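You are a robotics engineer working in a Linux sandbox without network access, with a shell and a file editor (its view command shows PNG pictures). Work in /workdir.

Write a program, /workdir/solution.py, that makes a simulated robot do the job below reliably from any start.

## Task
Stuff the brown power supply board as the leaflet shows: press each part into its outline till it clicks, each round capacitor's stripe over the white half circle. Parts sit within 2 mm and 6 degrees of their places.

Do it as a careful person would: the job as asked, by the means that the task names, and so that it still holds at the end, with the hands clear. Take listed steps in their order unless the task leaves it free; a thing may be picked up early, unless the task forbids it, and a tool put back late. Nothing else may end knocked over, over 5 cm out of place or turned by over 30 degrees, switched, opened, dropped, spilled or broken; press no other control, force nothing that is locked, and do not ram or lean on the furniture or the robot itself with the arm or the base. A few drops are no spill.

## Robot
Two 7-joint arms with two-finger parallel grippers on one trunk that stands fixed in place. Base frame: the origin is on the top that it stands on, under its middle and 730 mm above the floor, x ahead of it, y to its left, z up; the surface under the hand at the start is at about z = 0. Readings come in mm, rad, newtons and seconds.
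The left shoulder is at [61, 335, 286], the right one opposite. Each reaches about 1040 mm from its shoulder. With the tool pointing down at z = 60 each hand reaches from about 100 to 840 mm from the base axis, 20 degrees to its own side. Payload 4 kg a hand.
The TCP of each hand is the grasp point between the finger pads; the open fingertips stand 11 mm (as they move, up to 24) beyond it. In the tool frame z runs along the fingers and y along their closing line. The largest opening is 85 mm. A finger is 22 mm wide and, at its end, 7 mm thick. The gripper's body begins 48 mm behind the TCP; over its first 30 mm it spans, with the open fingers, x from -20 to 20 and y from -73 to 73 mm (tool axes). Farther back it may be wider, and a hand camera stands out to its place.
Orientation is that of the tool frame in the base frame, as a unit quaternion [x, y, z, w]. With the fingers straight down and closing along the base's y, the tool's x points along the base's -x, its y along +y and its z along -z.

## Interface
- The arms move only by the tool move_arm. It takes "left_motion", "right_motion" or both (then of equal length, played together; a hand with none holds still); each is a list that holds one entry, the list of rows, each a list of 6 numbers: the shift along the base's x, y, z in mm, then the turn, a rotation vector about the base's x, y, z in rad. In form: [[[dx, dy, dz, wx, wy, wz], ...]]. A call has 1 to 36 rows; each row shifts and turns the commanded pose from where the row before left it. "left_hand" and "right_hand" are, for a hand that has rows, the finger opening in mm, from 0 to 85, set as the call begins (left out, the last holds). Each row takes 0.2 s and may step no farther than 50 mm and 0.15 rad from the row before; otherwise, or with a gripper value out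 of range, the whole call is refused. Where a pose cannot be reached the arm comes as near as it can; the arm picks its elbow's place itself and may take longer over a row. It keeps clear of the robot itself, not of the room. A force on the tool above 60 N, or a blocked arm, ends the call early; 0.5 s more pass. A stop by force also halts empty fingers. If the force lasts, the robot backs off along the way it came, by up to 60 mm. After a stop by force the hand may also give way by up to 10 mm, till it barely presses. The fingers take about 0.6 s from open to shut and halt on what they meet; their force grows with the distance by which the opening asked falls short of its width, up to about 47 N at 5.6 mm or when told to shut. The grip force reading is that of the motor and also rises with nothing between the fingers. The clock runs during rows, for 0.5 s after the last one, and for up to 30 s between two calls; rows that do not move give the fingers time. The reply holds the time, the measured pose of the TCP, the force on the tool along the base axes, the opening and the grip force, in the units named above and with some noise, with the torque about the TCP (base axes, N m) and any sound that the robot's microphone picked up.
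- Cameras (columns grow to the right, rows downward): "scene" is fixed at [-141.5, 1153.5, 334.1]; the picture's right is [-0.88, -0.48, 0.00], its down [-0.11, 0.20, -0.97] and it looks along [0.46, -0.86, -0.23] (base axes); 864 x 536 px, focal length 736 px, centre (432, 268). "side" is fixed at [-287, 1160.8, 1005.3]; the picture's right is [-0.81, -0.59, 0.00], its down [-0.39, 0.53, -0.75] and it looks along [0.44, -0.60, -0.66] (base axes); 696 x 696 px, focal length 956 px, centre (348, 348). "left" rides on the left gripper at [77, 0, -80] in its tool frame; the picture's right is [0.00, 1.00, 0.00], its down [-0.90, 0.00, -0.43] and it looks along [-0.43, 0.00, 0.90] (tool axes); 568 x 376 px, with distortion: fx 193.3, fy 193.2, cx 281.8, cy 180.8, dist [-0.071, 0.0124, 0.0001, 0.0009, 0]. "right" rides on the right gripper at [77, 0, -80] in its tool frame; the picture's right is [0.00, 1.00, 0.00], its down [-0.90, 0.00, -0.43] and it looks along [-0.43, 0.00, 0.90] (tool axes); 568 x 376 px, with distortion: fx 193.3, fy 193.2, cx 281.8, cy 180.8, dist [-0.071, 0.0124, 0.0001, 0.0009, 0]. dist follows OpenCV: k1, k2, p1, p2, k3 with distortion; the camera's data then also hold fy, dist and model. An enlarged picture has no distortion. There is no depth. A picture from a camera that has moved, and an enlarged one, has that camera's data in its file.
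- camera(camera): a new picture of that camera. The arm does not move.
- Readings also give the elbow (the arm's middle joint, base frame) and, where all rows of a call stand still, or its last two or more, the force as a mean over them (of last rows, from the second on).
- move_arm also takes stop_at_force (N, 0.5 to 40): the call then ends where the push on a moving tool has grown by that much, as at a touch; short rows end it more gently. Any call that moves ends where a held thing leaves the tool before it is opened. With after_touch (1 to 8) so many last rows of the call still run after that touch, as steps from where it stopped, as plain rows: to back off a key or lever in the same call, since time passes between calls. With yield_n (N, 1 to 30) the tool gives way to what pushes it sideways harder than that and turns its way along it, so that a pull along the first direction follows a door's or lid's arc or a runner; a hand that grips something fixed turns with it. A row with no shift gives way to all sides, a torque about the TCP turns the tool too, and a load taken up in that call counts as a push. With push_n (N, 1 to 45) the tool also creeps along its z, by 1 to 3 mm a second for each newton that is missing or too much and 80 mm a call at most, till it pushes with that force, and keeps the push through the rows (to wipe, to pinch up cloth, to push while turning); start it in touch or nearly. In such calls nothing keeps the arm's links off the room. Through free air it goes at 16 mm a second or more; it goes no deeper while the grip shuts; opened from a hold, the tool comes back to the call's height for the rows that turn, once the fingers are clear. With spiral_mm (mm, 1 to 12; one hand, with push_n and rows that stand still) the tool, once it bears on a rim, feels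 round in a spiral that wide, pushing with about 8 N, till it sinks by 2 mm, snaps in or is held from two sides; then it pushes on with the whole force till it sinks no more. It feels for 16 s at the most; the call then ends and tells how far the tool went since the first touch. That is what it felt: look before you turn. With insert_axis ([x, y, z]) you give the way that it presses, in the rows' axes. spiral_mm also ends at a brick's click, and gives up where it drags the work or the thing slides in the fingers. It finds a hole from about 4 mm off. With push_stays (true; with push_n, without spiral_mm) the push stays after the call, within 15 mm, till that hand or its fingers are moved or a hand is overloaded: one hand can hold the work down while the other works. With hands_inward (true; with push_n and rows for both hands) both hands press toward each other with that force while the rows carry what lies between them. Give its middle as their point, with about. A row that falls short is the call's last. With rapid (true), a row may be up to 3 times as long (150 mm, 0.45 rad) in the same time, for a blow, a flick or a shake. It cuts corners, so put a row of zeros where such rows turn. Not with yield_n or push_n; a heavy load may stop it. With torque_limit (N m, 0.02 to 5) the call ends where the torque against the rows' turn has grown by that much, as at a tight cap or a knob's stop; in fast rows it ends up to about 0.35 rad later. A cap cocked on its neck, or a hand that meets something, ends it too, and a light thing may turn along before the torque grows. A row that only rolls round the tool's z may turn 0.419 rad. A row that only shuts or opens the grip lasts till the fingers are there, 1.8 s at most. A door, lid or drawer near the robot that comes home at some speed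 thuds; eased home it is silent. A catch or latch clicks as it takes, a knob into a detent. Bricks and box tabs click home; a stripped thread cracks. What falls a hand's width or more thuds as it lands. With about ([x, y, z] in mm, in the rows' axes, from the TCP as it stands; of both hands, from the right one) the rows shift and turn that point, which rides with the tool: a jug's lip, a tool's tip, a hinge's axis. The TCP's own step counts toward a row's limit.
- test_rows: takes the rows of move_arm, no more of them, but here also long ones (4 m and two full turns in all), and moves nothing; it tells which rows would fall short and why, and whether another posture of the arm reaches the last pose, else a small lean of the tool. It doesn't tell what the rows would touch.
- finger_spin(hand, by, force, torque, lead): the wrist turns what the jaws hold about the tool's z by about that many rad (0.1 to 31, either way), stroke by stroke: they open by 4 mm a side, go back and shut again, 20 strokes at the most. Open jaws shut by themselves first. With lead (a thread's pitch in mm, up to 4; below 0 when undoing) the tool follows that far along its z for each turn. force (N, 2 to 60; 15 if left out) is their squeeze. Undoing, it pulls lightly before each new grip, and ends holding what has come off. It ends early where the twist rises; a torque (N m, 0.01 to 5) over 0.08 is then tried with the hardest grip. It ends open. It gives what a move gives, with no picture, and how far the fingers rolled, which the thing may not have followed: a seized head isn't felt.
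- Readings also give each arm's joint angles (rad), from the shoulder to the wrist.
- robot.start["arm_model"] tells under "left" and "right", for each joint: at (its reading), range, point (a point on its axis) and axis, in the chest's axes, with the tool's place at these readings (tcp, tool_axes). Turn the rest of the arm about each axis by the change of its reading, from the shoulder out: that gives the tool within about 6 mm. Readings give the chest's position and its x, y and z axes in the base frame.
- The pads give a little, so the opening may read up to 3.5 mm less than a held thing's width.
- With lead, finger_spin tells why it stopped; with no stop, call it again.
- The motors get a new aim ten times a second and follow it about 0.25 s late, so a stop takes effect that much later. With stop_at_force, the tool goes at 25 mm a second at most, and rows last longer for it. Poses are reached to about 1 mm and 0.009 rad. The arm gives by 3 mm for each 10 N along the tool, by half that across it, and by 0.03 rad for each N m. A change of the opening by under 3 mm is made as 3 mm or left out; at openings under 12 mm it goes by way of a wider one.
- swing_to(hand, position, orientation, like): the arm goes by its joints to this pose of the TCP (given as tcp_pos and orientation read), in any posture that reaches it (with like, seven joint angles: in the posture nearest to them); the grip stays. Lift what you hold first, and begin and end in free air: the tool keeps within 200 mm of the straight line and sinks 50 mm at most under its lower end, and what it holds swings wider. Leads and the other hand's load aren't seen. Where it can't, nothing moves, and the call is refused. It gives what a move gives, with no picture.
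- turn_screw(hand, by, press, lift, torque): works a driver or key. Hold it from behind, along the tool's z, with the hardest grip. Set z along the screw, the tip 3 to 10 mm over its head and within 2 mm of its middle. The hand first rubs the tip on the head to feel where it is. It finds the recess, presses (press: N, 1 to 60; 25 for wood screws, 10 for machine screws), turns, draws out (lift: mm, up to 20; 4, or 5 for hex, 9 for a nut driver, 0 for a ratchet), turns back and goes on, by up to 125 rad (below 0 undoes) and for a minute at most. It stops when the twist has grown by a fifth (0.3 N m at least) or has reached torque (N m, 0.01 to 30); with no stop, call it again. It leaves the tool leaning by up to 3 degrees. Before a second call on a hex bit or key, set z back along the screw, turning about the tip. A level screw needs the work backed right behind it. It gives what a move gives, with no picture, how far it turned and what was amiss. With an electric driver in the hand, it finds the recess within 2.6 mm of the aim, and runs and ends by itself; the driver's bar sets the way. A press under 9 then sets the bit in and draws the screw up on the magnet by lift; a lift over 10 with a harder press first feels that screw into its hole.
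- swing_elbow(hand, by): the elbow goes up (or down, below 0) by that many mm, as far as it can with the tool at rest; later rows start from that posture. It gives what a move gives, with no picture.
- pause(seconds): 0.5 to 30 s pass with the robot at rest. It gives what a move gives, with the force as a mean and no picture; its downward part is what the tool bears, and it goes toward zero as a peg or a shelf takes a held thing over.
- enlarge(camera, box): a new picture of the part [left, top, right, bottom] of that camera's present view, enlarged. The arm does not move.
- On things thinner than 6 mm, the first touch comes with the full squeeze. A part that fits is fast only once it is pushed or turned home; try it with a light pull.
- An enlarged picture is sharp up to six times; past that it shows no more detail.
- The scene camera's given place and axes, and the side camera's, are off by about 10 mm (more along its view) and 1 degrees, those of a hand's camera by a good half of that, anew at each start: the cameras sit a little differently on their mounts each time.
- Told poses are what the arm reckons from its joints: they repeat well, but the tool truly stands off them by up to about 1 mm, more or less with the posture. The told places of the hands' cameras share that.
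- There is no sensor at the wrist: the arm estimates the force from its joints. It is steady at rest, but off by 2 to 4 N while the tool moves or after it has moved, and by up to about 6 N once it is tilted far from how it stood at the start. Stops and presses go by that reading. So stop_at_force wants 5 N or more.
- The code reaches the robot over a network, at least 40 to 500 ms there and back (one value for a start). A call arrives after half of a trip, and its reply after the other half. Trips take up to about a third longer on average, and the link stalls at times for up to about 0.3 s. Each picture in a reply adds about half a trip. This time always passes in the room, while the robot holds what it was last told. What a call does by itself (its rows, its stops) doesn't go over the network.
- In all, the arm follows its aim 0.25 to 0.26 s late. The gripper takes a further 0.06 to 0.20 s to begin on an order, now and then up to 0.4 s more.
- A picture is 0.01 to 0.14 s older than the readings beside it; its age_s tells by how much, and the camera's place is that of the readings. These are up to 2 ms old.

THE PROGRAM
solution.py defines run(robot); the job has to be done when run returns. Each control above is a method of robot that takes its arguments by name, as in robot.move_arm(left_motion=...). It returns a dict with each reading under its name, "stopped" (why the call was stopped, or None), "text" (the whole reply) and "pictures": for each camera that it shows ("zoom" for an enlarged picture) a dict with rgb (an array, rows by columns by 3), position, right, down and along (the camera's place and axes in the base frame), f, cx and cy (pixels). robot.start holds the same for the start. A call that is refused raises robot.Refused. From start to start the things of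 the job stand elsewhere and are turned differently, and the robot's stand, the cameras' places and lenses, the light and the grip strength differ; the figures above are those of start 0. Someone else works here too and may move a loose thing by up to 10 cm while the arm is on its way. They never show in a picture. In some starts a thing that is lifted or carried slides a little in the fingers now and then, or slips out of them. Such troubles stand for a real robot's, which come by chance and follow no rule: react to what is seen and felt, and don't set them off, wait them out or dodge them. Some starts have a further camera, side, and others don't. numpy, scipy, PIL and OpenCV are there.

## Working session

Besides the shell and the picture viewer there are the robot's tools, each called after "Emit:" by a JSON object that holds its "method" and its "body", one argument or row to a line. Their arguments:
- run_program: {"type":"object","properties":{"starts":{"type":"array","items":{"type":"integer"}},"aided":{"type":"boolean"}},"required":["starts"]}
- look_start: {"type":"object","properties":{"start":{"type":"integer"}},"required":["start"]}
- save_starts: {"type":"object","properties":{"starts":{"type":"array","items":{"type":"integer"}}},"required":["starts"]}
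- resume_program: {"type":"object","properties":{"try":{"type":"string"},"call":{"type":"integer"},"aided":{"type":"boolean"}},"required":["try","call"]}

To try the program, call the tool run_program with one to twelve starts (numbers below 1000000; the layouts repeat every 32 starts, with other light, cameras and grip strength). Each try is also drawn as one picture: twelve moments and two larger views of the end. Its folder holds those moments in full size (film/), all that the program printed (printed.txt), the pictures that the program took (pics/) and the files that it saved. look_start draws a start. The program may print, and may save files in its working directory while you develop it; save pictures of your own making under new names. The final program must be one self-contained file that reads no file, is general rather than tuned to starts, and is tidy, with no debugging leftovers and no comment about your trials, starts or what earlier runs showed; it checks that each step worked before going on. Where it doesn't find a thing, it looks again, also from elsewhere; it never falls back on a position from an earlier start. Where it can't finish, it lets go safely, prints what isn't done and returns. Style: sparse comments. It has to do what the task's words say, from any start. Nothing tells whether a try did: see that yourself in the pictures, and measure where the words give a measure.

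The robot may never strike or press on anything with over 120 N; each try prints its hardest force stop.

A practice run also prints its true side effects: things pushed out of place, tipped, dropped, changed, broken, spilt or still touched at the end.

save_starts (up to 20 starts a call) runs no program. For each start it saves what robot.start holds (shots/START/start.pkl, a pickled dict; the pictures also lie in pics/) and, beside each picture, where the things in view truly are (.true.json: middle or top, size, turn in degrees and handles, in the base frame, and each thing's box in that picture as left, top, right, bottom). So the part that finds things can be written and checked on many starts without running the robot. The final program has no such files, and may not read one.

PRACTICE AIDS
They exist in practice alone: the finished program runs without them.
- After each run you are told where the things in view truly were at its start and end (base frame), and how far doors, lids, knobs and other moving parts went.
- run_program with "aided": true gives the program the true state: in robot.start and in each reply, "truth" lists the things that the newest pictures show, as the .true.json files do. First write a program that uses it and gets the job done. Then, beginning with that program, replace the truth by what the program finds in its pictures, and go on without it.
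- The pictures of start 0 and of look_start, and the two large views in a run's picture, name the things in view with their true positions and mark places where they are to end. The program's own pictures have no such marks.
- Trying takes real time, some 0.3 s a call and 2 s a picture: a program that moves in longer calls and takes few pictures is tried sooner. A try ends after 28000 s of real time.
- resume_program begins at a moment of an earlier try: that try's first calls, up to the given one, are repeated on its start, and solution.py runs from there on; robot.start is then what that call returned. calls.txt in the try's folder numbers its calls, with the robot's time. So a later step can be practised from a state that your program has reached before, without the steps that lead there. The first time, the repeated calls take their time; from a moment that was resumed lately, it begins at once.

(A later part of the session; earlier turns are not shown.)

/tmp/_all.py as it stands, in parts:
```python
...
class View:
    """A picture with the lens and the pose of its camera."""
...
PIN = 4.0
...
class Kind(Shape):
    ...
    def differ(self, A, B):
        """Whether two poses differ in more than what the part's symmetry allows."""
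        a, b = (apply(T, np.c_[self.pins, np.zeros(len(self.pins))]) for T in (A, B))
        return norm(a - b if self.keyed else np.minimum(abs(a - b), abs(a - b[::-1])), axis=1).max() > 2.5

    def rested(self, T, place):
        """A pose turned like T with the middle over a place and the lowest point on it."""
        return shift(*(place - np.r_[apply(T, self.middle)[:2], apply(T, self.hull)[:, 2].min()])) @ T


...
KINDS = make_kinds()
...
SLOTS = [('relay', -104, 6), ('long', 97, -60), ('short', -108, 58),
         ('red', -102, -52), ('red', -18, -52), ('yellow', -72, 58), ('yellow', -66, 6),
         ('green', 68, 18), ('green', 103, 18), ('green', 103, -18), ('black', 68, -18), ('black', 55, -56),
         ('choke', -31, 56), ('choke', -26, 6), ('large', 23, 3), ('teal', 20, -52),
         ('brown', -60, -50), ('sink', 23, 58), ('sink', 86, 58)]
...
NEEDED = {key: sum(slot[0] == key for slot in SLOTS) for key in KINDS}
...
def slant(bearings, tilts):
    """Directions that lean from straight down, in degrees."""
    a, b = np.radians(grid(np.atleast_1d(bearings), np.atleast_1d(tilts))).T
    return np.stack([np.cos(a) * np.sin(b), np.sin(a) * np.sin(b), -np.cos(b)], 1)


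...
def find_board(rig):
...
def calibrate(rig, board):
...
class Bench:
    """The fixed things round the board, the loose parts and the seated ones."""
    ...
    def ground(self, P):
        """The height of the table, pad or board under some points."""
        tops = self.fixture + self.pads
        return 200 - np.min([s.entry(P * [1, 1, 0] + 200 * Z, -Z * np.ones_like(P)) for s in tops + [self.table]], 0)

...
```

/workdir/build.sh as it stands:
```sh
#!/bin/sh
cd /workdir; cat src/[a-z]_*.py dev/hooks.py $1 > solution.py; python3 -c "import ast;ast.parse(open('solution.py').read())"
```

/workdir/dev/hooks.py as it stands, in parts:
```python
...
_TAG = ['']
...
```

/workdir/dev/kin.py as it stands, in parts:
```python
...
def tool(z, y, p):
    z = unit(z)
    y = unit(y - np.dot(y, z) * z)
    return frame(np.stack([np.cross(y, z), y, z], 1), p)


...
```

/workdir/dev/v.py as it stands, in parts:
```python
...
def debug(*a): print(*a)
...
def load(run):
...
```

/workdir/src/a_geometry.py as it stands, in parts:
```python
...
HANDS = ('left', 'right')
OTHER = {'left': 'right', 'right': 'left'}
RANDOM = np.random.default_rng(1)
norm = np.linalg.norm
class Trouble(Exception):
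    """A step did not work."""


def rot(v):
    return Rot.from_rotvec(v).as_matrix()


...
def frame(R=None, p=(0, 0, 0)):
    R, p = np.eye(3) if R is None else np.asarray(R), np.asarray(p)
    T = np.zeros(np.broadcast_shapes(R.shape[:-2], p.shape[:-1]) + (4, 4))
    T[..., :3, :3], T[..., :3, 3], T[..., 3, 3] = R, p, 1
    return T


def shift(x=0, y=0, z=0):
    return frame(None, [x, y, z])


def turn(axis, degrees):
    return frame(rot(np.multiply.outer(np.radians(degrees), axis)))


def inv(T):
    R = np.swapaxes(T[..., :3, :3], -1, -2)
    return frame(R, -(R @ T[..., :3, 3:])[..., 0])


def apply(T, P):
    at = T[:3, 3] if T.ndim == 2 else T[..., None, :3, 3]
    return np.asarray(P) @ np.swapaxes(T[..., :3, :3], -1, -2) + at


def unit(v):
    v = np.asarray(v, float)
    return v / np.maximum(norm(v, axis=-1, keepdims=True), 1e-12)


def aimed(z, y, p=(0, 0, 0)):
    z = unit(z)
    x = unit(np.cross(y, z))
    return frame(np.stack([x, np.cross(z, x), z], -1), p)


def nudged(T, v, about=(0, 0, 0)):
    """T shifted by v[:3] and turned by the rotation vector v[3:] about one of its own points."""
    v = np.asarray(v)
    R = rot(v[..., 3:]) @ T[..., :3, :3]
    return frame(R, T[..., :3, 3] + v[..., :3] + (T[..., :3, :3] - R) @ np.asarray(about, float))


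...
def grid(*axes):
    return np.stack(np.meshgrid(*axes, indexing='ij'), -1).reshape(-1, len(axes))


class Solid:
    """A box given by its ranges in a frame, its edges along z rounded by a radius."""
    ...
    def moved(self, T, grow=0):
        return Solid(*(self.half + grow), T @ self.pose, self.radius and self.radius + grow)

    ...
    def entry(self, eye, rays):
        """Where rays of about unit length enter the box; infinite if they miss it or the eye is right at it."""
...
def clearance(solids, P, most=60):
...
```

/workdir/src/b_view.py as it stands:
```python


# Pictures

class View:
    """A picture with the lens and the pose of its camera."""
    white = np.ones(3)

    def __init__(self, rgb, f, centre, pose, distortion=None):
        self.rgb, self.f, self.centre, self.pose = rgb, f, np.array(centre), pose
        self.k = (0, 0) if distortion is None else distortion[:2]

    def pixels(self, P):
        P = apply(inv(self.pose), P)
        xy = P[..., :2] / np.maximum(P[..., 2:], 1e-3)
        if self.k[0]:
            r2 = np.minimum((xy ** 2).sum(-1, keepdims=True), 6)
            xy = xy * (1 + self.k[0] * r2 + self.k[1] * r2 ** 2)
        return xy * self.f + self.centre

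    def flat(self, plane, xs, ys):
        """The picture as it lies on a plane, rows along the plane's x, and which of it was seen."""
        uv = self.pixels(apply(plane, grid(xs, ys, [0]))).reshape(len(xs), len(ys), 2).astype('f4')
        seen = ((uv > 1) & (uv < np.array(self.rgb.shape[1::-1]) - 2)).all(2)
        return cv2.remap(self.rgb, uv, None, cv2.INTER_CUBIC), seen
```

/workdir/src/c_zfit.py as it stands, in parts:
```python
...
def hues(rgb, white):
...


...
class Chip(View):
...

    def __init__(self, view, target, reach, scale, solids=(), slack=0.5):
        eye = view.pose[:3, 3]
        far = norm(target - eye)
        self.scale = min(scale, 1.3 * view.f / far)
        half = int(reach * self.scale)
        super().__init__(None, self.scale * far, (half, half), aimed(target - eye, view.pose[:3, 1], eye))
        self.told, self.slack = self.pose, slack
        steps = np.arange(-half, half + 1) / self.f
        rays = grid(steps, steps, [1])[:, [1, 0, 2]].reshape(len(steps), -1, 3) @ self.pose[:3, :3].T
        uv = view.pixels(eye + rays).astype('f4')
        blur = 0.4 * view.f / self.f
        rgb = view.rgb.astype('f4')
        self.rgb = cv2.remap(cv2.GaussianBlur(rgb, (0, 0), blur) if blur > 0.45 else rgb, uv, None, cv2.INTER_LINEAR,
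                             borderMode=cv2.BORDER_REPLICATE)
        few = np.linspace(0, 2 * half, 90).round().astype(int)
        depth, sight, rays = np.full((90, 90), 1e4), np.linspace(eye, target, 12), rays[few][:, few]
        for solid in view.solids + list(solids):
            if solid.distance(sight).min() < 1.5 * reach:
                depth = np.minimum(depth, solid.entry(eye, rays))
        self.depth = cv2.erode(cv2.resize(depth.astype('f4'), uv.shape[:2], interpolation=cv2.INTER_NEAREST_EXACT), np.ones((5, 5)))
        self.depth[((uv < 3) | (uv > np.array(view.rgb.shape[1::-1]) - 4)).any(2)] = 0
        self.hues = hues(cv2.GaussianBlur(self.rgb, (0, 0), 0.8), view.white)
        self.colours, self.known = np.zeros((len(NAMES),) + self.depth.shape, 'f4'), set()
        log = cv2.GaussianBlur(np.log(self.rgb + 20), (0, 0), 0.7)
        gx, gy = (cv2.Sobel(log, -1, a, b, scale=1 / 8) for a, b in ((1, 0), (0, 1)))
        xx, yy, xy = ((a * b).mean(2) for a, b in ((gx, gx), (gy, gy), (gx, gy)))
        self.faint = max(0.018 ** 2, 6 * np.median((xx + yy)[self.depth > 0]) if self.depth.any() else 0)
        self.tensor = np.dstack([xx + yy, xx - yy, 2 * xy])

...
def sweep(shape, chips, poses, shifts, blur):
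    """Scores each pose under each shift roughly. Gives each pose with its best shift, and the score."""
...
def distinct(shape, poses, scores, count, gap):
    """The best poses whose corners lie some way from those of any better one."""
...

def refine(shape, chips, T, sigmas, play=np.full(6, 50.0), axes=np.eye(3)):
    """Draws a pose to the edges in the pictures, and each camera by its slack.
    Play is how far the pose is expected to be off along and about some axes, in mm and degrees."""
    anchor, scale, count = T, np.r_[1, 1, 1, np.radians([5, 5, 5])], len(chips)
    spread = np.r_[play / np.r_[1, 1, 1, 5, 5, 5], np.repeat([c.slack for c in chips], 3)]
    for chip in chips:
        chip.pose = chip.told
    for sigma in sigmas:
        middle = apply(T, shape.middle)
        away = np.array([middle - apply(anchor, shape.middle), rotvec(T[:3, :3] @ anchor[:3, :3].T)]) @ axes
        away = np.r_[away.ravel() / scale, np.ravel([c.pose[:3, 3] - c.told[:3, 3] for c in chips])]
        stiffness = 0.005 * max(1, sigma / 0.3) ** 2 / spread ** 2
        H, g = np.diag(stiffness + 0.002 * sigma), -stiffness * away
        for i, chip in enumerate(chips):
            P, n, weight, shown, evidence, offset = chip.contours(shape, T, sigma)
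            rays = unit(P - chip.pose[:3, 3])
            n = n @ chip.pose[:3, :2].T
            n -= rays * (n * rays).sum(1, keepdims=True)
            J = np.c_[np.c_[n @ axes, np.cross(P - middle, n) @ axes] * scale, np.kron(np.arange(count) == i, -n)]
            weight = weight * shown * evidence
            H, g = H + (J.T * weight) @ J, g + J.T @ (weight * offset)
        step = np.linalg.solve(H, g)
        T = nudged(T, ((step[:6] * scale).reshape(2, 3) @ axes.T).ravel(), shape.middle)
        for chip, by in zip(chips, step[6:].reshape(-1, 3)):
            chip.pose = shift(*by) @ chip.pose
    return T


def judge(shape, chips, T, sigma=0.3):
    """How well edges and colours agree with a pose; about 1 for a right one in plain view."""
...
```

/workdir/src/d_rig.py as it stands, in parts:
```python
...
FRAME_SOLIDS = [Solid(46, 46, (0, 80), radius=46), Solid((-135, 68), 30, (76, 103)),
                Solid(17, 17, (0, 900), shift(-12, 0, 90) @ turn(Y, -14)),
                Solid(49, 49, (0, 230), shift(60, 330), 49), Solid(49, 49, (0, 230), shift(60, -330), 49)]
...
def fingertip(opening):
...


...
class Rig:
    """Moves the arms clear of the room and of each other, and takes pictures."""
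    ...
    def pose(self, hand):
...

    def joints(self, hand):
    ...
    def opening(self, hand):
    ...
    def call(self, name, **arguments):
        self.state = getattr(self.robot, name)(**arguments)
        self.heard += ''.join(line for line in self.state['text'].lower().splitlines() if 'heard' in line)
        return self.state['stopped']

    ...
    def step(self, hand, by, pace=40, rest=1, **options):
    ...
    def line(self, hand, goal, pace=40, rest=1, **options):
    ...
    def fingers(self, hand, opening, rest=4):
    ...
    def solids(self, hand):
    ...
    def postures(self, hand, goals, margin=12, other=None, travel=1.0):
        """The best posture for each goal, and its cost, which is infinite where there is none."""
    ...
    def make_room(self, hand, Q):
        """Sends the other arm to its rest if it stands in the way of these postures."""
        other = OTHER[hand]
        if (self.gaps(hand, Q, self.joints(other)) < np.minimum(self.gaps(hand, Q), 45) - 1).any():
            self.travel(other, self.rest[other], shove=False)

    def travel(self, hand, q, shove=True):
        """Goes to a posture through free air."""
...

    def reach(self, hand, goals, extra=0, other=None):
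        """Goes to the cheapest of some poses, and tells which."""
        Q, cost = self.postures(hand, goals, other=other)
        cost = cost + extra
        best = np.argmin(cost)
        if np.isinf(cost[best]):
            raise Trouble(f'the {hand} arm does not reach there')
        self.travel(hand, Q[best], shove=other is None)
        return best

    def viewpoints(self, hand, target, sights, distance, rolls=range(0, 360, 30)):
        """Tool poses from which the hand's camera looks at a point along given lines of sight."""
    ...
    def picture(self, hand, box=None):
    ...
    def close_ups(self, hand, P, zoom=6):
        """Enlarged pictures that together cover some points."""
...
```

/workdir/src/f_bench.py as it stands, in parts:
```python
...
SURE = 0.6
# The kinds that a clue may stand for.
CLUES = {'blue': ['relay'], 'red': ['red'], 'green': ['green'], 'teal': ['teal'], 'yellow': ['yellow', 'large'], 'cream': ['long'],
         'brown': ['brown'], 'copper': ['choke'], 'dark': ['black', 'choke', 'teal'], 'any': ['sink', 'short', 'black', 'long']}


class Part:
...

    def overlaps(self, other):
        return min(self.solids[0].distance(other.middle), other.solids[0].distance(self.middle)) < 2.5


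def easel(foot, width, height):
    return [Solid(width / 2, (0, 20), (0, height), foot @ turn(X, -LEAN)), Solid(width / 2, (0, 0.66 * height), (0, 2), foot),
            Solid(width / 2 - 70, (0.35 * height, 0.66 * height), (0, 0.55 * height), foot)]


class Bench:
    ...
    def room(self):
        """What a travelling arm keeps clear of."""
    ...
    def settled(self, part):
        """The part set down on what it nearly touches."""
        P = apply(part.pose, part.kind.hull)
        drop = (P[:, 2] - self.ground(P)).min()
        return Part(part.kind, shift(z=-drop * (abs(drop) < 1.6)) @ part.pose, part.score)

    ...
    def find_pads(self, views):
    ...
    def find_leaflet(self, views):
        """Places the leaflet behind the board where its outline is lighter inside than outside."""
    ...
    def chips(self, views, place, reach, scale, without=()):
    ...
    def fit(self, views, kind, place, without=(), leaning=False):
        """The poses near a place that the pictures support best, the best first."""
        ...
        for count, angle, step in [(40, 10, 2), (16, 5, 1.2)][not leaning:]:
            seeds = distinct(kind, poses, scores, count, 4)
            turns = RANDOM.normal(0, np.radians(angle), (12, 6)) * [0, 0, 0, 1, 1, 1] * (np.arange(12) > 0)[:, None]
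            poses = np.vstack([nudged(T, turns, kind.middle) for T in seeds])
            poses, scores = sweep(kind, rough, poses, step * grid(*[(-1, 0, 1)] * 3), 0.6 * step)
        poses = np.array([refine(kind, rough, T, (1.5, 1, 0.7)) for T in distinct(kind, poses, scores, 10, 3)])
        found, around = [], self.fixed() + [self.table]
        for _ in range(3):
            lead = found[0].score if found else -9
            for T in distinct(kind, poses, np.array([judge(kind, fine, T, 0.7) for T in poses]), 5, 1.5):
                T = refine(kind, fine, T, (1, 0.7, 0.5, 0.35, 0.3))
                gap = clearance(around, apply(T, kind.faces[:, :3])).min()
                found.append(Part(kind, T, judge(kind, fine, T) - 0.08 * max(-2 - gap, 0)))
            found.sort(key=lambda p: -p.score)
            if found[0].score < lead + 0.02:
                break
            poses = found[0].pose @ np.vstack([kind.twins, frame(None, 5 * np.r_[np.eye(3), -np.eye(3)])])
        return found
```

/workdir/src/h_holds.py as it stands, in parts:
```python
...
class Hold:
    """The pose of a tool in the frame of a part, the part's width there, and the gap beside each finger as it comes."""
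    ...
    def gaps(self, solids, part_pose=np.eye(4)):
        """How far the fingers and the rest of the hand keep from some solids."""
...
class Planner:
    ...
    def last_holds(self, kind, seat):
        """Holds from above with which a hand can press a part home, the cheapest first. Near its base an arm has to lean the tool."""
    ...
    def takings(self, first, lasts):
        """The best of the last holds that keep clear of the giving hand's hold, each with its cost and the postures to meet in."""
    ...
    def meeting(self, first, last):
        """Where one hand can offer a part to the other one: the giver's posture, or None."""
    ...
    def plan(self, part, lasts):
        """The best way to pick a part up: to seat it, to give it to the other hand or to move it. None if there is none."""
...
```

View /workdir/start0/pics/000_side.png

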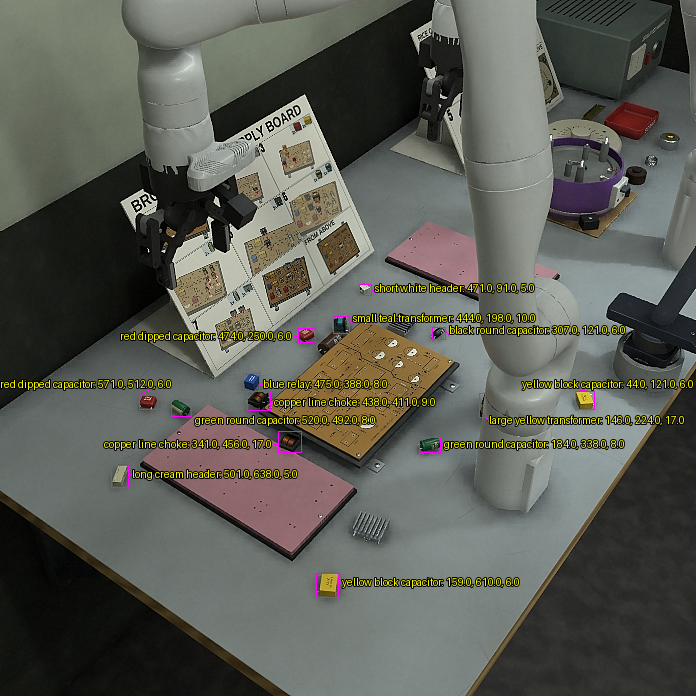

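```bash
cd /workdir && cp -r src /workdir/tmp/src_bak1 && python3 - <<'EOF'
import re
def sub(f,a,b,n=1):
    s=open(f).read(); assert s.count(a)>=1,(f,a); open(f,'w').write(s.replace(a,b) if n==0 else s.replace(a,b,n))
sub('src/b_view.py','''    """A picture with the lens and the pose of its camera."""
    white = np.ones(3)''','''    """A picture with the lens and the pose of its camera; slack is how far that may be off."""
    slack = 0.5''')
sub('src/c_zfit.py','solids=(), slack=0.5):','solids=()):')
sub('src/c_zfit.py','self.told, self.slack = self.pose, slack','self.told, self.slack = self.pose, view.slack')
sub('src/c_zfit.py','play=np.full(6, 50.0), axes=np.eye(3)):','anchor=None, play=np.full(6, 50.0), axes=np.eye(3)):')
sub('src/c_zfit.py','Play is how far the pose is expected to be off along and about some axes, in mm and degrees.','Play is how far it is expected to lie from an anchor, along and about some axes, in mm and degrees.')
sub('src/c_zfit.py','anchor, scale, count = T, np.r_','anchor, scale, count = T if anchor is None else anchor, np.r_')
sub('src/f_bench.py',"'cream': ['long'],\n         ","\n         'cream': ['long', 'short'], ")
sub('src/f_bench.py',"'yellow': ['yellow', 'large'], \n","'yellow': ['yellow', 'large'],\n")
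sub('src/f_bench.py',"'dark': ['black', 'choke', 'teal'], 'any'","'dark': ['black', 'choke', 'teal'],\n         'any'")
sub('src/f_bench.py','''    def overlaps(self, other):''','''    def moved(self, T):
        return Part(self.kind, T @ self.pose, self.score)

    def apart(self, other):
        return norm(self.middle - other.middle), apart(self.pose, other.pose)[1]

    def overlaps(self, other):''')
sub('src/f_bench.py','''        return Part(part.kind, shift(z=-drop * (abs(drop) < 1.6)) @ part.pose, part.score)''','''        return part.moved(shift(z=-drop * (abs(drop) < 1.6)))''')
sub('src/f_bench.py','''def easel(foot''','''def lead(found):
    """By how much the best of some fits beats the best one that differs from it."""
    best = found[0]
    return best.score - max([p.score for p in found if best.kind.differ(best.pose, p.pose)] + [0])


def easel(foot''')
sub('src/f_bench.py','lead = found[0].score if found else -9','before = found[0].score if found else -9')
sub('src/f_bench.py','< lead + 0.02','< before + 0.02')
s=open('src/f_bench.py').read()
s+='''
    def track(self, views, part, play, axes=np.eye(3), twins=False):
        """The poses near a part's expected one that the pictures support best, the best first."""
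        kind, play = part.kind, np.array(play, float)
        rough, fine = (self.chips(views, part.middle, kind.reach + 3 * play[:3].max() + 7, scale, [part]) for scale in (2, 5.5))
        turns = np.c_[np.zeros((60, 3)), np.radians(RANDOM.normal(0, 1.5 * play[3:], (60, 3))) @ axes.T]
        shifts = grid(*[np.arange(-int(2 * p), int(2 * p) + 1) * 1.4 for p in play[:3]]) @ axes.T
        poses = distinct(kind, *sweep(kind, rough, nudged(part.pose, turns, kind.middle), shifts, 1.0), 3, 2)

        def fitted(T, anchor):
            T = refine(kind, fine, T, (1, 0.7, 0.5, 0.35, 0.3, 0.25, 0.25), anchor, play, axes)
            return Part(kind, T, judge(kind, fine, T))

        found = sorted([fitted(T, part.pose) for T in [part.pose, *poses]], key=lambda p: -p.score)
        if twins:
            found += [fitted(T, T) for T in found[0].pose @ kind.twins if kind.differ(T, found[0].pose) or kind.round]
        return sorted(found, key=lambda p: -p.score)
'''
open('src/f_bench.py','w').write(s)
EOF
cat > src/g_scout.py <<'EOF'


# Finding the loose parts

SIGHTS = np.r_[[-Z], slant(range(0, 360, 30), [20, 38, 55, 75, 95])]
STRONG = {'blue': 0.2, 'red': 0.2, 'green': 0.2, 'teal': 0.2, 'yellow': 0.3, 'cream': 0.3, 'brown': 0.3, 'copper': 0.3,
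          'dark': 0.35, 'any': 0.2}


class Scout:
    def __init__(self, rig, bench):
        self.rig, self.bench, self.barren = rig, bench, []

    def overview(self, place, hands=HANDS):
        """Enlarged pictures of the bench round a place, or none if no camera gets there."""
        rig, sights = self.rig, np.r_[[-Z], slant(range(0, 360, 45), [10, 20])]
        hand = self.stand(hands, place, sights, 400, 12 * np.hypot(*sights.T[:2]))
        if hand is None:
            return []
        around = aimed(-Z, (rig.pose(hand) @ rig.mount[hand])[:3, 1], place)
        return rig.close_ups(hand, apply(around, grid([-225, 225], [-170, 170], [0])), zoom=4)

    def stand(self, hands, place, sights, distance, costs):
        """Brings the camera of an empty hand to a line of sight, and tells which."""
        rig, options = self.rig, []
        for hand in hands:
            if rig.load[hand] is None:
                holder = rig.joints(OTHER[hand]) if rig.load[OTHER[hand]] else None
                Q, cost = rig.postures(hand, rig.viewpoints(hand, place, sights, distance), other=holder, travel=0.7)
                cost = cost + np.repeat(costs, len(cost) // len(costs))
                options += [(cost[i], hand, Q[i]) for i in np.argsort(cost)[:2] if np.isfinite(cost[i])]
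        for _, hand, q in sorted(options, key=lambda o: o[0]):
            try:
                rig.travel(hand, q)
            except Trouble as trouble:
                debug('stand', trouble)
                continue
            rig.call('pause', seconds=0.5)
            return hand
        return None

    def stations(self):
        x, y = self.bench.board[:2, 3]
        return [('right', (190, y - 240)), ('right', (x + 220, y - 260)), ('right', (x + 220, y - 500)), ('right', (190, y - 490)),
                ('left', (210, y - 20)), ('left', (x + 190, y)), ('left', (x + 220, y + 270)), ('left', (190, y + 270))]

    def first_survey(self):
        rig, bench, tiles, wide = self.rig, self.bench, [], []
        rig.room = bench.room()
        _TAG[0] = 'survey'
        for hand, spot in self.stations():
            tiles += self.overview(np.r_[spot, 0], [hand])
            wide.append(rig.picture(hand))
        for hand in HANDS:
            mine = [v for v in tiles + wide if v.hand == hand]
            pixels = np.vstack([cv2.blur(v.rgb, (5, 5))[::8, ::8] for v in mine])
            _, saturation, brightness = hues(pixels, np.ones(3))
            grey = np.median(pixels[(saturation < 0.2) & (brightness > 70) & (brightness < 235)], 0)
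            rig.white[hand] = grey / grey.mean()
            for view in mine:
                view.white = rig.white[hand]
        bench.find_pads(tiles)
        bench.find_leaflet(wide)
        rig.room = bench.room()
        self.follow(tiles, 34, thorough=True)

    def look(self, place, reach, wish):
        """A close picture of a place, along a free line of sight; wish rates each of the SIGHTS."""
        rig = self.rig
        probes = place + 0.45 * reach * np.array([0 * Z, X, Y, -X, -Y])
        eyes = (place - 185 * SIGHTS)[:, None]
        near = self.bench.solids() + FRAME_SOLIDS + [s for h in HANDS if rig.load[h] for s in rig.solids(h)]
        near = [s.entry(eyes, unit(probes - eyes)) < 178 for s in near if 0 < s.distance(place) < 185]
        costs = 12 * (np.any(near + [np.zeros((len(SIGHTS), 5))], 0).mean(1) - wish)
        order = np.array([i for i in np.argsort(costs) if eyes[i, 0, 2] > 95])
        for some, distance in [(order[:7], 185), (order[7:20], 185), (order[:20], 250), (order[20:], 210)]:
            hand = self.stand(HANDS, place, SIGHTS[some], distance, costs[some])
            if hand:
                return rig.glance(hand, place, reach)
        raise Trouble('no camera gets a look at a part')

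    def another_look(self, place, reach, views, wish=0):
        """A look from a new side."""
        before = unit([place - v.pose[:3, 3] for v in views])
        return self.look(place, reach, wish + 1.5 * np.minimum(norm(SIGHTS[:, None] - before, axis=2).min(1), 0.75))

    def identify(self, views, keys, place):
        found = max((self.bench.fit(views, KINDS[key], place) for key in keys), key=lambda f: f[0].score)
        if found[0].score < 0.85:
            found = max([found] + [self.bench.fit(views, KINDS[key], place, leaning=True) for key in keys], key=lambda f: f[0].score)
        return found

    def inspect(self, keys, place):
        """Looks whether a part of some kinds lies at a place, and notes it."""
        bench, reach, steep = self.bench, max(KINDS[key].reach for key in keys) + 8, -0.5 * SIGHTS[:, 2]
        views = [self.look(place, reach, 4 * steep)]
        views.append(self.another_look(place, reach, views, steep))
        found = self.identify(views, keys, place)
        while found[0].score > 0.3 and (len(views) < 3 or len(views) < 4 and found[0].score > SURE and lead(found) < 0.05):
            views.append(self.another_look(found[0].middle, reach, views, steep + 0.8 * SIGHTS @ found[0].pose[:3, 2]))
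            found = self.identify(views, keys, place)
        part = bench.settled(found[0])
        debug('inspect', _TAG[0], keys, place, part.kind.label, 'score %.2f lead %.2f' % (part.score, lead(found)), len(views), part.middle, part.pose[2, :3], round(self.rig.state['time']))
        rivals = [p for p in bench.loose if p.overlaps(part)]
        if part.score < SURE or any(p.score > part.score for p in rivals) or any(p.overlaps(part) for p in bench.seated):
            return None
        bench.loose = [p for p in bench.loose if p not in rivals] + [part]
        return part

    def lacking(self):
        have = [p.kind for p in self.bench.loose + self.bench.seated]
        return [key for key in KINDS if have.count(KINDS[key]) < NEEDED[key]]

    def follow(self, tiles, most, thorough=False):
        """Inspects the clues in some pictures that may stand for a lacking part; if thorough, all strong ones as well."""
        bench, tried = self.bench, []

        def repeats(key, place, among):
            return sum(norm((place - p)[:2]) < 16 and k == key for k, p in among)

        clues = [(strength / STRONG[key] * 0.7 ** repeats(key, place, self.barren), key, place)
                 for view in tiles for key, strength, place in bench.clues(view)]
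        clues.sort(key=lambda c: (c[0] < 1, max(list(CLUES).index(c[1]), 6) * (c[0] >= 1), -c[0]))
        for rank, key, place in clues:
            lacking, keys = self.lacking(), CLUES[key]
            known = min([p.solids[0].distance(np.r_[place[:2], p.middle[2]]) for p in bench.loose + bench.seated] + [99]) < 7
            wanted = set(keys) & set(lacking) or rank >= 1 and (thorough or lacking)
            if known or not wanted or rank < 0.45 or repeats(key, place, tried) or len(tried) >= most:
                continue
            tried.append((key, place))
            _TAG[0] = 'clue %d %s %.2f %.1f %.1f %.1f' % (len(tried), key, rank, *place)
            try:
                if not self.inspect(keys + [k for k in lacking if k not in keys and len(lacking) < 3], place):
                    self.barren.append((key, place))
            except Trouble as trouble:
                debug('follow', trouble)
                continue

    def search(self, kind, near):
        """Looks for a part of a kind: round a place first, then all over the bench, each time from elsewhere."""
        stations = sorted([spot for _, spot in self.stations()], key=lambda spot: norm(spot - near[:2]))
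        for spots in [[near[:2]], stations[:3], stations[3:], stations, stations]:
            _TAG[0] = 'search'
            tiles = [v for spot in spots for v in self.overview(np.r_[spot + RANDOM.uniform(-40, 40, 2), 0])]
            self.follow(tiles, 3 + len(spots))
            if any(p.kind is kind for p in self.bench.loose):
                return
        raise Hopeless(f'a {kind.name} was not found')
EOF
python3 - <<'EOF'
def sub(f,a,b,n=1):
    s=open(f).read(); assert s.count(a)>=1,(f,a); open(f,'w').write(s.replace(a,b) if n==0 else s.replace(a,b,n))
import os; os.chdir('/workdir')
sub('src/a_geometry.py','''    """A step did not work."""
''','''    """A step did not work."""


class Hopeless(Exception):
    """The job cannot go on."""
''')
sub('src/d_rig.py','''        self.state = getattr(self.robot, name)(**arguments)
''','''        self.state = getattr(self.robot, name)(**arguments)
        trace(name, arguments, self.state)
''')
sub('src/d_rig.py','''        """Sends the other arm to its rest if it stands in the way of these postures."""
        other = OTHER[hand]
        if (self''','''        """Sends the other arm to its rest if it is empty and stands in the way of these postures."""
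        other = OTHER[hand]
        if self.load[other] is None and (self''')
sub('src/d_rig.py','''    def reach(self, hand, goals, extra=0, other=None):
        """Goes to the cheapest of some poses, and tells which."""
        Q, cost = self.postures(hand, goals, other=other)''','''    def reach(self, hand, goals, extra=0):
        """Goes to the cheapest of some poses, and tells which."""
        Q, cost = self.postures(hand, goals)''')
sub('src/d_rig.py','self.travel(hand, Q[best], shove=other is None)','self.travel(hand, Q[best])')
s=open('src/d_rig.py').read()
s+='''
    def glance(self, hand, place, reach):
        far = norm(place - apply(self.pose(hand), self.mount[hand][:3, 3]))
        return self.close_ups(hand, place[None], zoom=min(6, 0.85 * far / (reach + 10)))[0]
'''
open('src/d_rig.py','w').write(s)
EOF
sed -n 1,60p runs/0*_start0/calls.txt | head -5; ls runs; grep -rh "spiral" runs/*/printed.txt | head -5; grep -rh -i "heard" runs/*/printed.txt | sort | uniq -c | sort -rn | head
```

```text
1 2.4 s move_arm
2 2.9 s camera
3 3.6 s enlarge
4 4.2 s enlarge
5 4.8 s enlarge
002_start1
003_start0
004_start0
005_start0
006_start0
007_start0
008_start0
009_start0
010_start0
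011_start0
011_start1
011_start3
012_start0
013_start0
015_start0
016_start0
017_start0
017_start1
017_start11
017_start12
017_start2
017_start3
017_start4
017_start5
018_start0
019_start0
020_start0
020_start11
020_start12
020_start2
020_start4
020_start5
020_start6
020_start7
020_start8
020_start9
spiral 75.3 [-2.   0.4  1.5] [-0.5 -0.2  0.1] [0.0, -1.1, 1.1] 9.6 the left tool went since the first touch: [0.2, 2.2, -3.2] / stopped in row 2 (left hand): it sank and bears again, or is held from two sides; the commanded pose is now the measured one
      1 d 83.7 [-1.7  0.1  0.1] [-0.5 -0.3  0.1] [-2.4, -1.9, 11.4] 9.6 heard: snap
```

```bash
cd /workdir && grep -l -i "first touch" runs/*/printed.txt; grep -h -i -B12 -A8 "first touch" runs/*/printed.txt | cut -c1-420 | head -60
```

```text
runs/010_start0/printed.txt
corr 54.6 [-0.6 -0.2  6.8] [-0.  -0.2  0.1] [1.2, -0.5, 0.1] 9.6 
corr 55.9 [0.2 0.  7.2] [ 0.2  0.1 -0.2] [0.7, -0.5, 0.0] 9.6 
corr 57.2 [ 0.3 -0.   7.2] [ 0.2 -0.  -0.2] [0.7, -0.6, 0.1] 9.6 
[0.3, 0, 0] 58.5 [0.2 0.  7.2] [ 0.2  0.1 -0.2] [0.7, -0.5, 0.0] 9.6 
[0.3, 0, 0] 59.8 [ 0.3 -0.   7.2] [ 0.2 -0.  -0.2] [0.7, -0.5, 0.1] 9.6 
[-0.3, 0, 0] 61.2 [ 0.3 -0.   7.2] [ 0.2 -0.  -0.2] [0.7, -0.5, 0.1] 9.6 
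[-0.3, 0, 0] 62.6 [0.2 0.  7.2] [ 0.2  0.1 -0.2] [0.6, -0.5, 0.2] 9.6 
[0, 0.3, 0] 63.9 [ 0.3 -0.   7.2] [ 0.2 -0.  -0.2] [0.7, -0.4, 0.1] 9.6 
[0, 0.3, 0] 65.3 [ 0.3 -0.   7.2] [ 0.2 -0.  -0.2] [0.7, -0.4, 0.1] 9.6 
[0, -0.3, 0] 66.6 [ 0.3 -0.   7.2] [ 0.2 -0.  -0.2] [0.7, -0.4, 0.0] 9.6 
[0, -0.3, 0] 68.0 [ 0.3 -0.   7.2] [ 0.2 -0.  -0.2] [0.7, -0.4, 0.1] 9.6 
low 69.3 [-0.3  0.   4.8] [ 0.2  0.1 -0.2] [0.1, -1.0, 1.0] 9.6 
spiral 75.3 [-2.   0.4  1.5] [-0.5 -0.2  0.1] [0.0, -1.1, 1.1] 9.6 the left tool went since the first touch: [0.2, 2.2, -3.2] / stopped in row 2 (left hand): it sank and bears again, or is held from two sides; the commanded pose is now the measured one
5.853977203369141
d 77.5 [-2.   0.4  1.5] [-0.5 -0.2  0.1] [-0.2, -1.3, 2.8] 9.6 
d 79.0 [-2.   0.4  1.4] [-0.5 -0.2  0.1] [-0.7, -1.4, 5.3] 9.6 
d 80.6 [-2.   0.4  1.3] [-0.5 -0.2  0.1] [-1.4, -1.6, 7.8] 9.6 
d 82.2 [-1.8  0.4  1.3] [-0.5 -0.3  0.1] [-1.9, -1.8, 10.3] 9.6 
d 83.7 [-1.7  0.1  0.1] [-0.5 -0.3  0.1] [-2.4, -1.9, 11.4] 9.6 heard: snap
d 85.2 [-1.7  0.1  0.1] [-0.5 -0.3  0.1] [-2.4, -1.8, 13.5] 9.6 
d 86.8 [-1.7  0.1  0.1] [-0.5 -0.3  0.1] [-3.0, -2.0, 16.0] 9.6 
```

```bash
cd /workdir && cat > src/i_job.py <<'EOF'


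# The job

class Job:
    def __init__(self, rig):
        self.rig = rig
        rig.room = [Solid(3000, 3000, (-100, 60)), Solid((0, 400), 2000, (0, 320), shift(450) @ turn(Y, 31)), Solid((680, 900), 2000, (0, 2000))]
        self.bench = self.scout = self.planner = self.last_seen = None

    def prepare(self):
        _TAG[0] = 'cal'
        self.bench = Bench(calibrate(self.rig, find_board(self.rig)))
        self.scout, self.planner = Scout(self.rig, self.bench), Planner(self.rig, self.bench)
        self.scout.first_survey()
        self.last_seen = self.bench.board[:3, 3]

    def held(self, hand):
        return self.rig.load[hand].moved(self.rig.pose(hand))

    def hold(self, hand):
        return Hold(inv(self.rig.load[hand].pose), self.rig.opening(hand) + 0.3, 0, hand=hand)

    def rise(self, hand):
        """Lifts a hand straight out of the clutter."""
        height = self.rig.pose(hand)[2, 3]
        top = max([45] + [p.middle[2] + p.kind.high[2] / 2 for p in self.bench.seated])
        if height < top + 70:
            self.rig.step(hand, (top + 75 - height) * Z, pace=20)

    def approach(self, hand, goal, way, guarded=30):
        """Brings the tool to a goal, the last stretch gently and along a given way. Tells how far short a touch stopped it."""
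        rig = self.rig
        stopped = rig.line(hand, shift(*-guarded * way) @ goal, pace=25, rest=2)
        if stopped or max(apart(rig.pose(hand), shift(*-guarded * way) @ goal)) > 3:
            raise Trouble(f'the {hand} hand does not get near: {stopped}')
        stopped = rig.line(hand, goal, pace=5, rest=2, stop_at_force=7)
        short = (goal - rig.pose(hand))[:3, 3] @ way
        debug('approach', hand, (goal - rig.pose(hand))[:3, 3], round(apart(goal, rig.pose(hand))[1], 2), rig.force(hand), stopped)
        if stopped:
            rig.step(hand, -1.0 * way)
        return short

    def grip(self, hand, width):
        self.rig.fingers(hand, 0, rest=6)
        debug('grip', hand, round(width, 1), self.rig.opening(hand), self.rig.state[hand + '_gripper_force'], self.rig.force(hand))
        return abs(self.rig.opening(hand) - width + 0.8) < 3.2

    def own_view(self, hand):
        part = self.held(hand)
        view = self.rig.glance(hand, part.middle, part.kind.reach + 4)
        view.slack = 0.05
        return view

    def check_load(self, hand):
        """Follows a held part in the hand's own camera, and tells how far it has slid."""
        rig = self.rig
        if rig.opening(hand) < 3:
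            raise Trouble('a part slipped out')
        _TAG[0] = 'load'
        part, view = self.held(hand), self.own_view(hand)
        seen = self.bench.track([view], part, (1.5, 0.4, 1.5, 1, 5, 1), view.tool[:3, :3])[0]
        if seen.score < SURE:
            seen = max(seen, self.bench.track([view], part, (3, 0.5, 3, 5, 15, 5), view.tool[:3, :3])[0], key=lambda p: p.score)
        debug('load', hand, 'score %.2f' % seen.score, np.round(seen.apart(part), 1), (seen.middle - part.middle) @ view.tool[:3, :3], versus(seen))
        keep(seen, [view])
        if seen.score < 0.3:
            raise Trouble('a part does not sit in the fingers as expected')
        rig.load[hand] = seen.moved(inv(view.tool))
        return seen.apart(part)

    def pick(self, part, hold):
        rig, bench, hand = self.rig, self.bench, hold.hand
        self.last_seen = part.middle
        rig.fingers(hand, hold.opening, rest=1)
        part.tried.append((hand, part.pose @ hold.pose))
        rig.travel(hand, hold.entry)
        rig.call('pause', seconds=0.5)
        _TAG[0] = 'hover'
        view = rig.glance(hand, part.middle, part.kind.reach + 8)
        view.slack = 0.05
        seen = bench.track([view], part, (1.3, 1.3, 0.5, 1.5, 1.5, 2.5))[0]
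        far, angle = seen.apart(part)
        debug('hover', 'score %.2f' % seen.score, seen.middle - part.middle, round(angle, 1), versus(seen))
        keep(seen, [view])
        bench.loose.remove(part)
        try:
            if seen.score < 0.45 or far > 4 or angle > 8:
                raise Trouble('a part does not lie as it did')
            goal = seen.pose @ hold.pose
            try:
                if self.approach(hand, goal, goal[:3, 2]) > 2:
                    raise Trouble('the fingers met something')
                if not self.grip(hand, hold.width):
                    rig.fingers(hand, hold.opening)
                    raise Trouble('a grip missed')
            except Trouble:
                rig.step(hand, -50 * goal[:3, 2], pace=15)
                raise
        except Trouble:
            self.rise(hand)
            self.revisit(part)
            raise
        rig.load[hand] = seen.moved(inv(rig.pose(hand)))
        rig.step(hand, 25 * hold.out, pace=6, rest=0)
        self.rise(hand)
        self.check_load(hand)

    def revisit(self, part):
        _TAG[0] = 'revisit'
        again = self.scout.inspect([key for key in KINDS if KINDS[key] is part.kind], part.middle)
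        if again:
            again.moves, again.tried = part.moves, part.tried

    def put_down(self, hand, moves=0):
        """Lays a held part on a free spot that both hands reach."""
        rig, bench = self.rig, self.bench
        pose, entry = self.planner.resting(hand)
        rig.travel(hand, entry)
        self.check_load(hand)
        part = Part(rig.load[hand].kind, pose)
        part.moves, self.last_seen = moves, part.middle
        self.approach(hand, shift(z=-4) @ pose @ inv(rig.load[hand].pose), -Z)
        rig.fingers(hand, rig.opening(hand) + 12)
        rig.load[hand] = None
        self.rise(hand)
        self.revisit(part)

    def measure(self, holder, views, twins=True):
        """Fits a held part to the other camera's views and the hand's own. Gives the fits as the other arm has them."""
        rig, part, own = self.rig, self.held(holder), self.own_view(holder)
        own.slack = 1.2
        for view in views:
            view.slack = 0.3
        found = self.bench.track(views + [own], part, (2.5, 2.5, 2.5, 4, 4, 4), twins=twins)
        best = found[0]
        debug('measure', holder, len(views), 'score %.2f lead %.2f' % (best.score, lead(found)), best.middle - part.middle, round(best.apart(part)[1], 1), versus(best))
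        keep(best, views + [own])
        if best.score < 0.45:
            raise Trouble('a held part is not made out')
        ray = unit(part.middle - own.pose[:3, 3])
        rig.load[holder] = best.moved(inv(own.tool) @ shift(*part.middle - best.middle + ray * (ray @ (best.middle - part.middle)) / 2))
        return found

    def examine(self, holder, views=()):
        """Looks at a held part with the other camera till it is sure which way round it is."""
        views, rig = list(views), self.rig
        for count in range(4):
            part = self.held(holder)
            wish = 0.6 * SIGHTS @ part.pose[:3, 2] - np.abs(SIGHTS @ part.pose[:3, 2]) + part.kind.round * np.abs(SIGHTS @ part.pose[:3, 1])
            if count or not views:
                _TAG[0] = 'examine'
                own = View(None, 0, (0, 0), rig.pose(holder) @ rig.mount[holder])
                views.append(self.scout.another_look(part.middle, part.kind.reach + 6, views + [own], wish))
            found = self.measure(holder, views)
            if lead(found) > 0.06 and found[0].score > SURE:
                break
        return views, found[0]

    def hand_over(self, giver, lasts):
        """Passes a part to the other hand, and gives that hand's hold."""
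        rig, planner, taker = self.rig, self.planner, OTHER[giver]
        for _ in range(3):
            rig.travel(giver, planner.offer(self.hold(giver), lasts))
            self.check_load(giver)
            views, part = self.examine(giver)
            for _ in range(3):
                last, entry = planner.taking(self.hold(giver), lasts, part)
                if last is None:
                    break
                if max(apart(rig.pose(taker), part.pose @ last.pose @ shift(z=-75))) < 12 and len(views) > 1:
                    return self.take(giver, last, part)
                rig.fingers(taker, last.opening, rest=1)
                rig.travel(taker, entry)
                rig.call('pause', seconds=0.5)
                _TAG[0] = 'taker'
                views.append(rig.glance(taker, part.middle, part.kind.reach + 6))
                part = self.measure(giver, views)[0]
        raise Trouble('the hands do not meet')

    def take(self, giver, last, part):
        rig, taker, goal = self.rig, last.hand, part.pose @ last.pose
        self.last_seen = part.middle
        rig.fingers(taker, last.opening, rest=1)
        if self.approach(taker, goal, goal[:3, 2]) > 1.5 or not self.grip(taker, last.width):
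            rig.fingers(taker, last.opening)
            rig.step(taker, -70 * goal[:3, 2], pace=15)
            last.cost += 2
            raise Trouble('the taking hand did not get hold')
        rig.load[taker], rig.load[giver] = part.moved(inv(goal)), None
        rig.fingers(giver, rig.opening(giver) + 9)
        rig.step(giver, -25 * rig.pose(giver)[:3, 2], pace=6, rest=0)
        rig.step(giver, -45 * rig.pose(giver)[:3, 2], pace=15, rest=3)
        self.check_load(taker)
        _TAG[0] = 'giver'
        self.examine(taker, [rig.glance(giver, part.middle, part.kind.reach + 6)])
        self.check_load(taker)
        return last

    def push(self, hand, most):
        """Presses straight down, harder step by step, till something snaps in or gives way."""
        rig, start = self.rig, self.rig.pose(hand)
        zero = force = rig.force(hand)[2]
        for _ in range(14):
            if 'snap' in rig.heard or force - zero > most:
                break
            before, stopped = force, rig.step(hand, -2.2 * Z, pace=1.1, rest=2)
            force = rig.force(hand)[2]
            debug(' push', (rig.pose(hand) - start)[:3, 3], rig.force(hand), stopped, rig.heard)
            if stopped or start[2, 3] - rig.pose(hand)[2, 3] > 5.5:
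                break
        rig.step(hand, max(force - zero, 0) * 0.38 * Z, pace=4)
        return 'snap' in rig.heard

    def insert(self, hand, seat):
        rig, bench, kind = self.rig, self.bench, self.rig.load[hand].kind
        self.last_seen = seat[:3, 3]
        for offset in [(0, 0), (0, 0), (2.5, 0), (-2.5, 0), (0, 2.5), (0, -2.5)]:
            (entry,), (cost,) = self.planner.entries(hand, seat @ inv(rig.load[hand].pose), -Z, (70, 100, 140))
            if np.isinf(cost):
                raise Trouble('a place on the board is out of reach')
            rig.travel(hand, entry)
            far, angle = self.check_load(hand)
            if far > 1 or angle > 2.5:
                self.examine(hand)
                rig.make_room(hand, rig.joints(hand)[None])
                self.check_load(hand)
            goal = shift(*offset, PIN + 1.5) @ seat @ inv(rig.load[hand].pose)
            if self.approach(hand, goal, -Z, guarded=22) < 2:
                rig.heard = ''
                stopped = rig.rows(hand, np.zeros((2, 6)), push_n=4, spiral_mm=3, insert_axis=[0, 0, -1])
                debug('spiral', apply(inv(seat), self.held(hand).pose[:3, 3]), rig.force(hand), rig.state['text'].splitlines()[-2:], stopped)
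                if 'snap' in rig.heard or 'sank' in (stopped or ''):
                    break
            self.rise(hand)
        else:
            raise Trouble('the pins do not find their holes')
        home = self.push(hand, 30)
        lean = rig.pose(hand)[:3, :3]
        rig.fingers(hand, rig.opening(hand) + 5)
        rig.load[hand] = None
        self.rise(hand)
        part = Part(kind, seat)
        _TAG[0] = 'seated'
        view = rig.glance(hand, part.middle, kind.reach + 8)
        view.slack = 0.05
        seen = bench.track([view], part, (1.5, 1.5, 0.8, 2, 2, 2))[0]
        debug('seated', home, 'score %.2f' % seen.score, seen.middle - part.middle, round(seen.apart(part)[1], 1), versus(seen))
        keep(seen, [view])
        if not home and (seen.score < 0.45 or max(seen.apart(part)) > 8 or not self.press(hand, seen, lean)):
            self.revisit(part)
            raise Trouble('a part did not click home')
        bench.seated.append(part)
        rig.room = bench.room()

    def press(self, hand, part, lean):
        """Presses a part home with the tips of the shut fingers."""
        rig = self.rig
        rig.fingers(hand, 0)
        tips = grid([-11, 0, 11], [0], [fingertip(0)]) @ lean.T
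        top = apply(part.pose, np.r_[part.kind.pins.mean(0), part.kind.high[2]])
        goal = frame(lean, top - tips[tips[:, 2] < tips[:, 2].min() + 1].mean(0) - 5 * Z)
        home = self.approach(hand, goal, -Z) < 9 and self.push(hand, 48)
        self.rise(hand)
        return home

    def choose(self, kind, lasts):
        """The part to pick next and how: one of this kind, or one that is in the way."""
        bench, planner = self.bench, self.planner
        if not any(p.kind is kind for p in bench.loose):
            self.scout.search(kind, self.last_seen)
        mine, options = [p for p in bench.loose if p.kind is kind], []
        for part in mine:
            options.append((part, planner.plan(part, lasts)))
            if options[-1][1] and options[-1][1].cost < 3:
                break
        options = [(part, hold) for part, hold in options if hold]
        if options:
            return min(options, key=lambda o: o[1].cost)
        for part in sorted(bench.loose, key=lambda p: min(norm(p.middle - m.middle) for m in mine)):
            hold = part not in mine and min(norm(part.middle - m.middle) for m in mine) < 70 and planner.plan(part, [])
            if hold:
                return part, hold
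        bench.loose.remove(mine[0])
        self.revisit(mine[0])
        raise Trouble(f'a {kind.name} cannot be picked up')

    def stuff(self, slot):
        rig, bench, kind, seat = self.rig, self.bench, KINDS[slot[0]], self.bench.seat(slot)
        lasts = self.planner.last_holds(kind, seat)
        for _ in range(14):
            try:
                part, hold = self.choose(kind, lasts)
                debug('==', slot, round(rig.state['time']), part.kind.label, part.middle, hold.hand, hold.aim, 'cost %.1f w %.1f gap %.1f' % (hold.cost, hold.width, hold.gap), hold.pose[:3, 1], 'down', (part.pose @ hold.pose)[:3, 2])
                self.pick(part, hold)
                if hold.aim == 'move':
                    self.put_down(hold.hand, part.moves + 1)
                    continue
                if hold.aim == 'give':
                    hold = self.hand_over(hold.hand, lasts)
                else:
                    self.examine(hold.hand)
                    self.check_load(hold.hand)
                return self.insert(hold.hand, hold.seat)
            except Trouble as trouble:
                debug('TROUBLE', round(rig.state['time']), trouble)
                self.recover()
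        raise Hopeless(f'a {kind.name} could not be seated')

    def recover(self):
        """Leaves both hands empty and in free air."""
        rig = self.rig
        for hand in HANDS:
            self.rise(hand)
        for hand in HANDS:
            if rig.load[hand] and rig.opening(hand) > 3:
                try:
                    self.put_down(hand)
                except Trouble as trouble:
                    debug('recover', trouble)
                    continue
            elif rig.load[hand]:
                self.last_seen, rig.load[hand] = self.held(hand).middle, None
EOF
cat >> src/h_holds.py <<'EOF'

    def offer(self, first, lasts):
        for _, last in self.takings(first, lasts)[:6]:
            posture = self.meeting(first, last)
            if posture is not None:
                return posture
        raise Trouble('the other hand cannot take a part')

    def taking(self, first, lasts, part):
        """The best hold with which the other hand can take a part as it is offered, and the posture to come from."""
        rig, options = self.rig, []
        for cost, last in self.takings(first, lasts):
            (entry,), (effort,) = self.entries(last.hand, part.pose @ last.pose, backs=(75,))
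            if np.isfinite(effort) and rig.gaps(last.hand, entry, rig.joints(first.hand))[0] > 0:
                away = max(apart(rig.pose(last.hand), part.pose @ last.pose @ shift(z=-75))) > 12
                options.append((cost + 0.03 * effort + 0.5 * away, last, entry))
        return min(options, key=lambda o: o[0])[1:] if options else (None, None)

    def resting(self, hand):
        """A pose for a held part on a free spot that both hands reach, and the posture to come from."""
        bench, load = self.bench, self.rig.load[hand]
        kind, along = load.kind, load.pose[2, :3]
        downs = np.array([Z, -Z, unit(along * [1, 1, 0] + 1e-6 * X)] if kind.round else [Z, -Z, X, -X, Y, -Y])
        down = downs[np.argmax(downs @ along - 0.3 * (downs[:, 2] < -0.9))]
        turns = turn(Z, range(0, 360, 30)) @ turn(X, 180) @ inv(aimed(down, X + 0.3 * Y + 0.2 * Z))
        spots = grid(np.arange(260, 560, 20), np.arange(-160, 200, 20), [0])
        ring = spots[:, None] + 50 * slant(range(0, 360, 30), 90)
        spots = spots + bench.ground(spots)[:, None] * Z
        level = np.abs(bench.ground(ring) - spots[:, 2:]).max(1) < 1
        free = clearance([s for s in bench.solids() if s not in bench.pads], spots + 15 * Z, 90)
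        cost = norm(spots[:, :2] - [400, 0], axis=1) - 4 * free + 300 * ~level + RANDOM.uniform(0, 20, len(spots))
        for spot in spots[np.argsort(cost)[:12]]:
            poses = np.array([kind.rested(T, spot) for T in turns])
            entries, effort = self.entries(hand, poses @ inv(load.pose), -Z)
            if np.isfinite(effort.min()):
                return poses[effort.argmin()], entries[effort.argmin()]
        raise Trouble('there is no spot to lay a part on')
EOF
cat > dev/hooks.py <<'EOF'


import time as _time, pickle as _pickle
_LOG = open('log.txt', 'w')
_TRACE = open('trace.txt', 'w')
_TAG = ['']
_TRUTH = [None]
_N = [0]
np.set_printoptions(suppress=True, precision=2, linewidth=250)


def debug(*a):
    print(*a, file=_LOG, flush=True)


def trace(name, arguments, state):
    _N[0] += 1
    hand = arguments.get('hand') or ('left' if 'left_motion' in arguments else 'right' if 'right_motion' in arguments else 'left')
    rows = np.array(arguments.get(hand + '_motion', [[[0] * 6]]))[0]
    print(_N[0], state['time'], name, hand, len(rows), rows.sum(0), {k: v for k, v in arguments.items() if 'motion' not in k and k not in ('hand', 'like', 'orientation', 'position')},
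          state[hand + '_tcp_pos'], state[hand + '_contact_force'], state[hand + '_grip_width'], state['stopped'],
          [l for l in state['text'].splitlines() if 'heard' in l or 'first touch' in l or 'short' in l], file=_TRACE, flush=True)


def _packed(view):
    d = dict(view.__dict__); d['raw'] = [(s.half, s.pose, s.radius) for s in d.pop('solids')]
    return d


def record(view, reply):
    _N[0] += 1
    _TRUTH[0] = reply.get('truth')
    view.tag, view.n, view.truth = _TAG[0], _N[0], reply.get('truth')
    with open('views.pkl', 'ab') as f:
        _pickle.dump(_packed(view), f)


def keep(part, views):
    with open('fits.pkl', 'ab') as f:
        _pickle.dump((_TAG[0], _N[0], part.kind.label, part.pose, part.score, [(v.n, v.slack) for v in views]), f)


def versus(part):
    truth = _TRUTH[0]
    if isinstance(truth, dict):
        truth = truth.get('things')
    best = min([t for t in truth or [] if t['name'] == part.kind.name], key=lambda t: norm(part.middle - t['centre']), default=None)
    return '#%d' % _N[0] + ('' if best is None else ' err %s' % (apply(part.pose, (part.kind.hull.min(0) + part.kind.hull.max(0)) / 2) - best['centre']).round(1))
EOF
cat > dev/run_job.py <<'EOF'


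def run(robot):
    rig = Rig(robot)
    job = Job(rig)
    try:
        job.prepare()
        _pickle.dump(dict(mount=rig.mount, board=job.bench.board, white=rig.white, loose=[(p.kind.label, p.pose, p.score) for p in job.bench.loose], fixed={k: [(s.half, s.pose, s.radius) for s in getattr(job.bench, k)] for k in ('pads', 'leaflet')}, n=_N[0]), open('cal.pkl', 'wb'))
        debug('lacking', job.scout.lacking(), '#', _N[0])
        for slot in SLOTS:
            job.stuff(slot)
    except (Trouble, Hopeless) as trouble:
        print('Not done:', trouble)
    debug('END', len(job.bench.seated), 'cpu', _time.process_time(), 'time', rig.state['time'])
    print('seated', len(job.bench.seated))
EOF
./build.sh dev/run_job.py; python3 - <<'EOF'
import json,glob
d=json.load(open(glob.glob('/workdir/shots/0/pics/*scene.true.json')[0])); print(list(d), d['things'][3])
EOF
```

```text
['time_s', 'things'] {'name': 'yellow block capacitor', 'centre': [44.0, 121.0, 6.0], 'size': [26.0, 12.0, 24.0], 'yaw': 131.0, 'tilt': 90, 'foot_top_z': [0.0, 12.0], 'box': [661, 329, 673, 343]}
```

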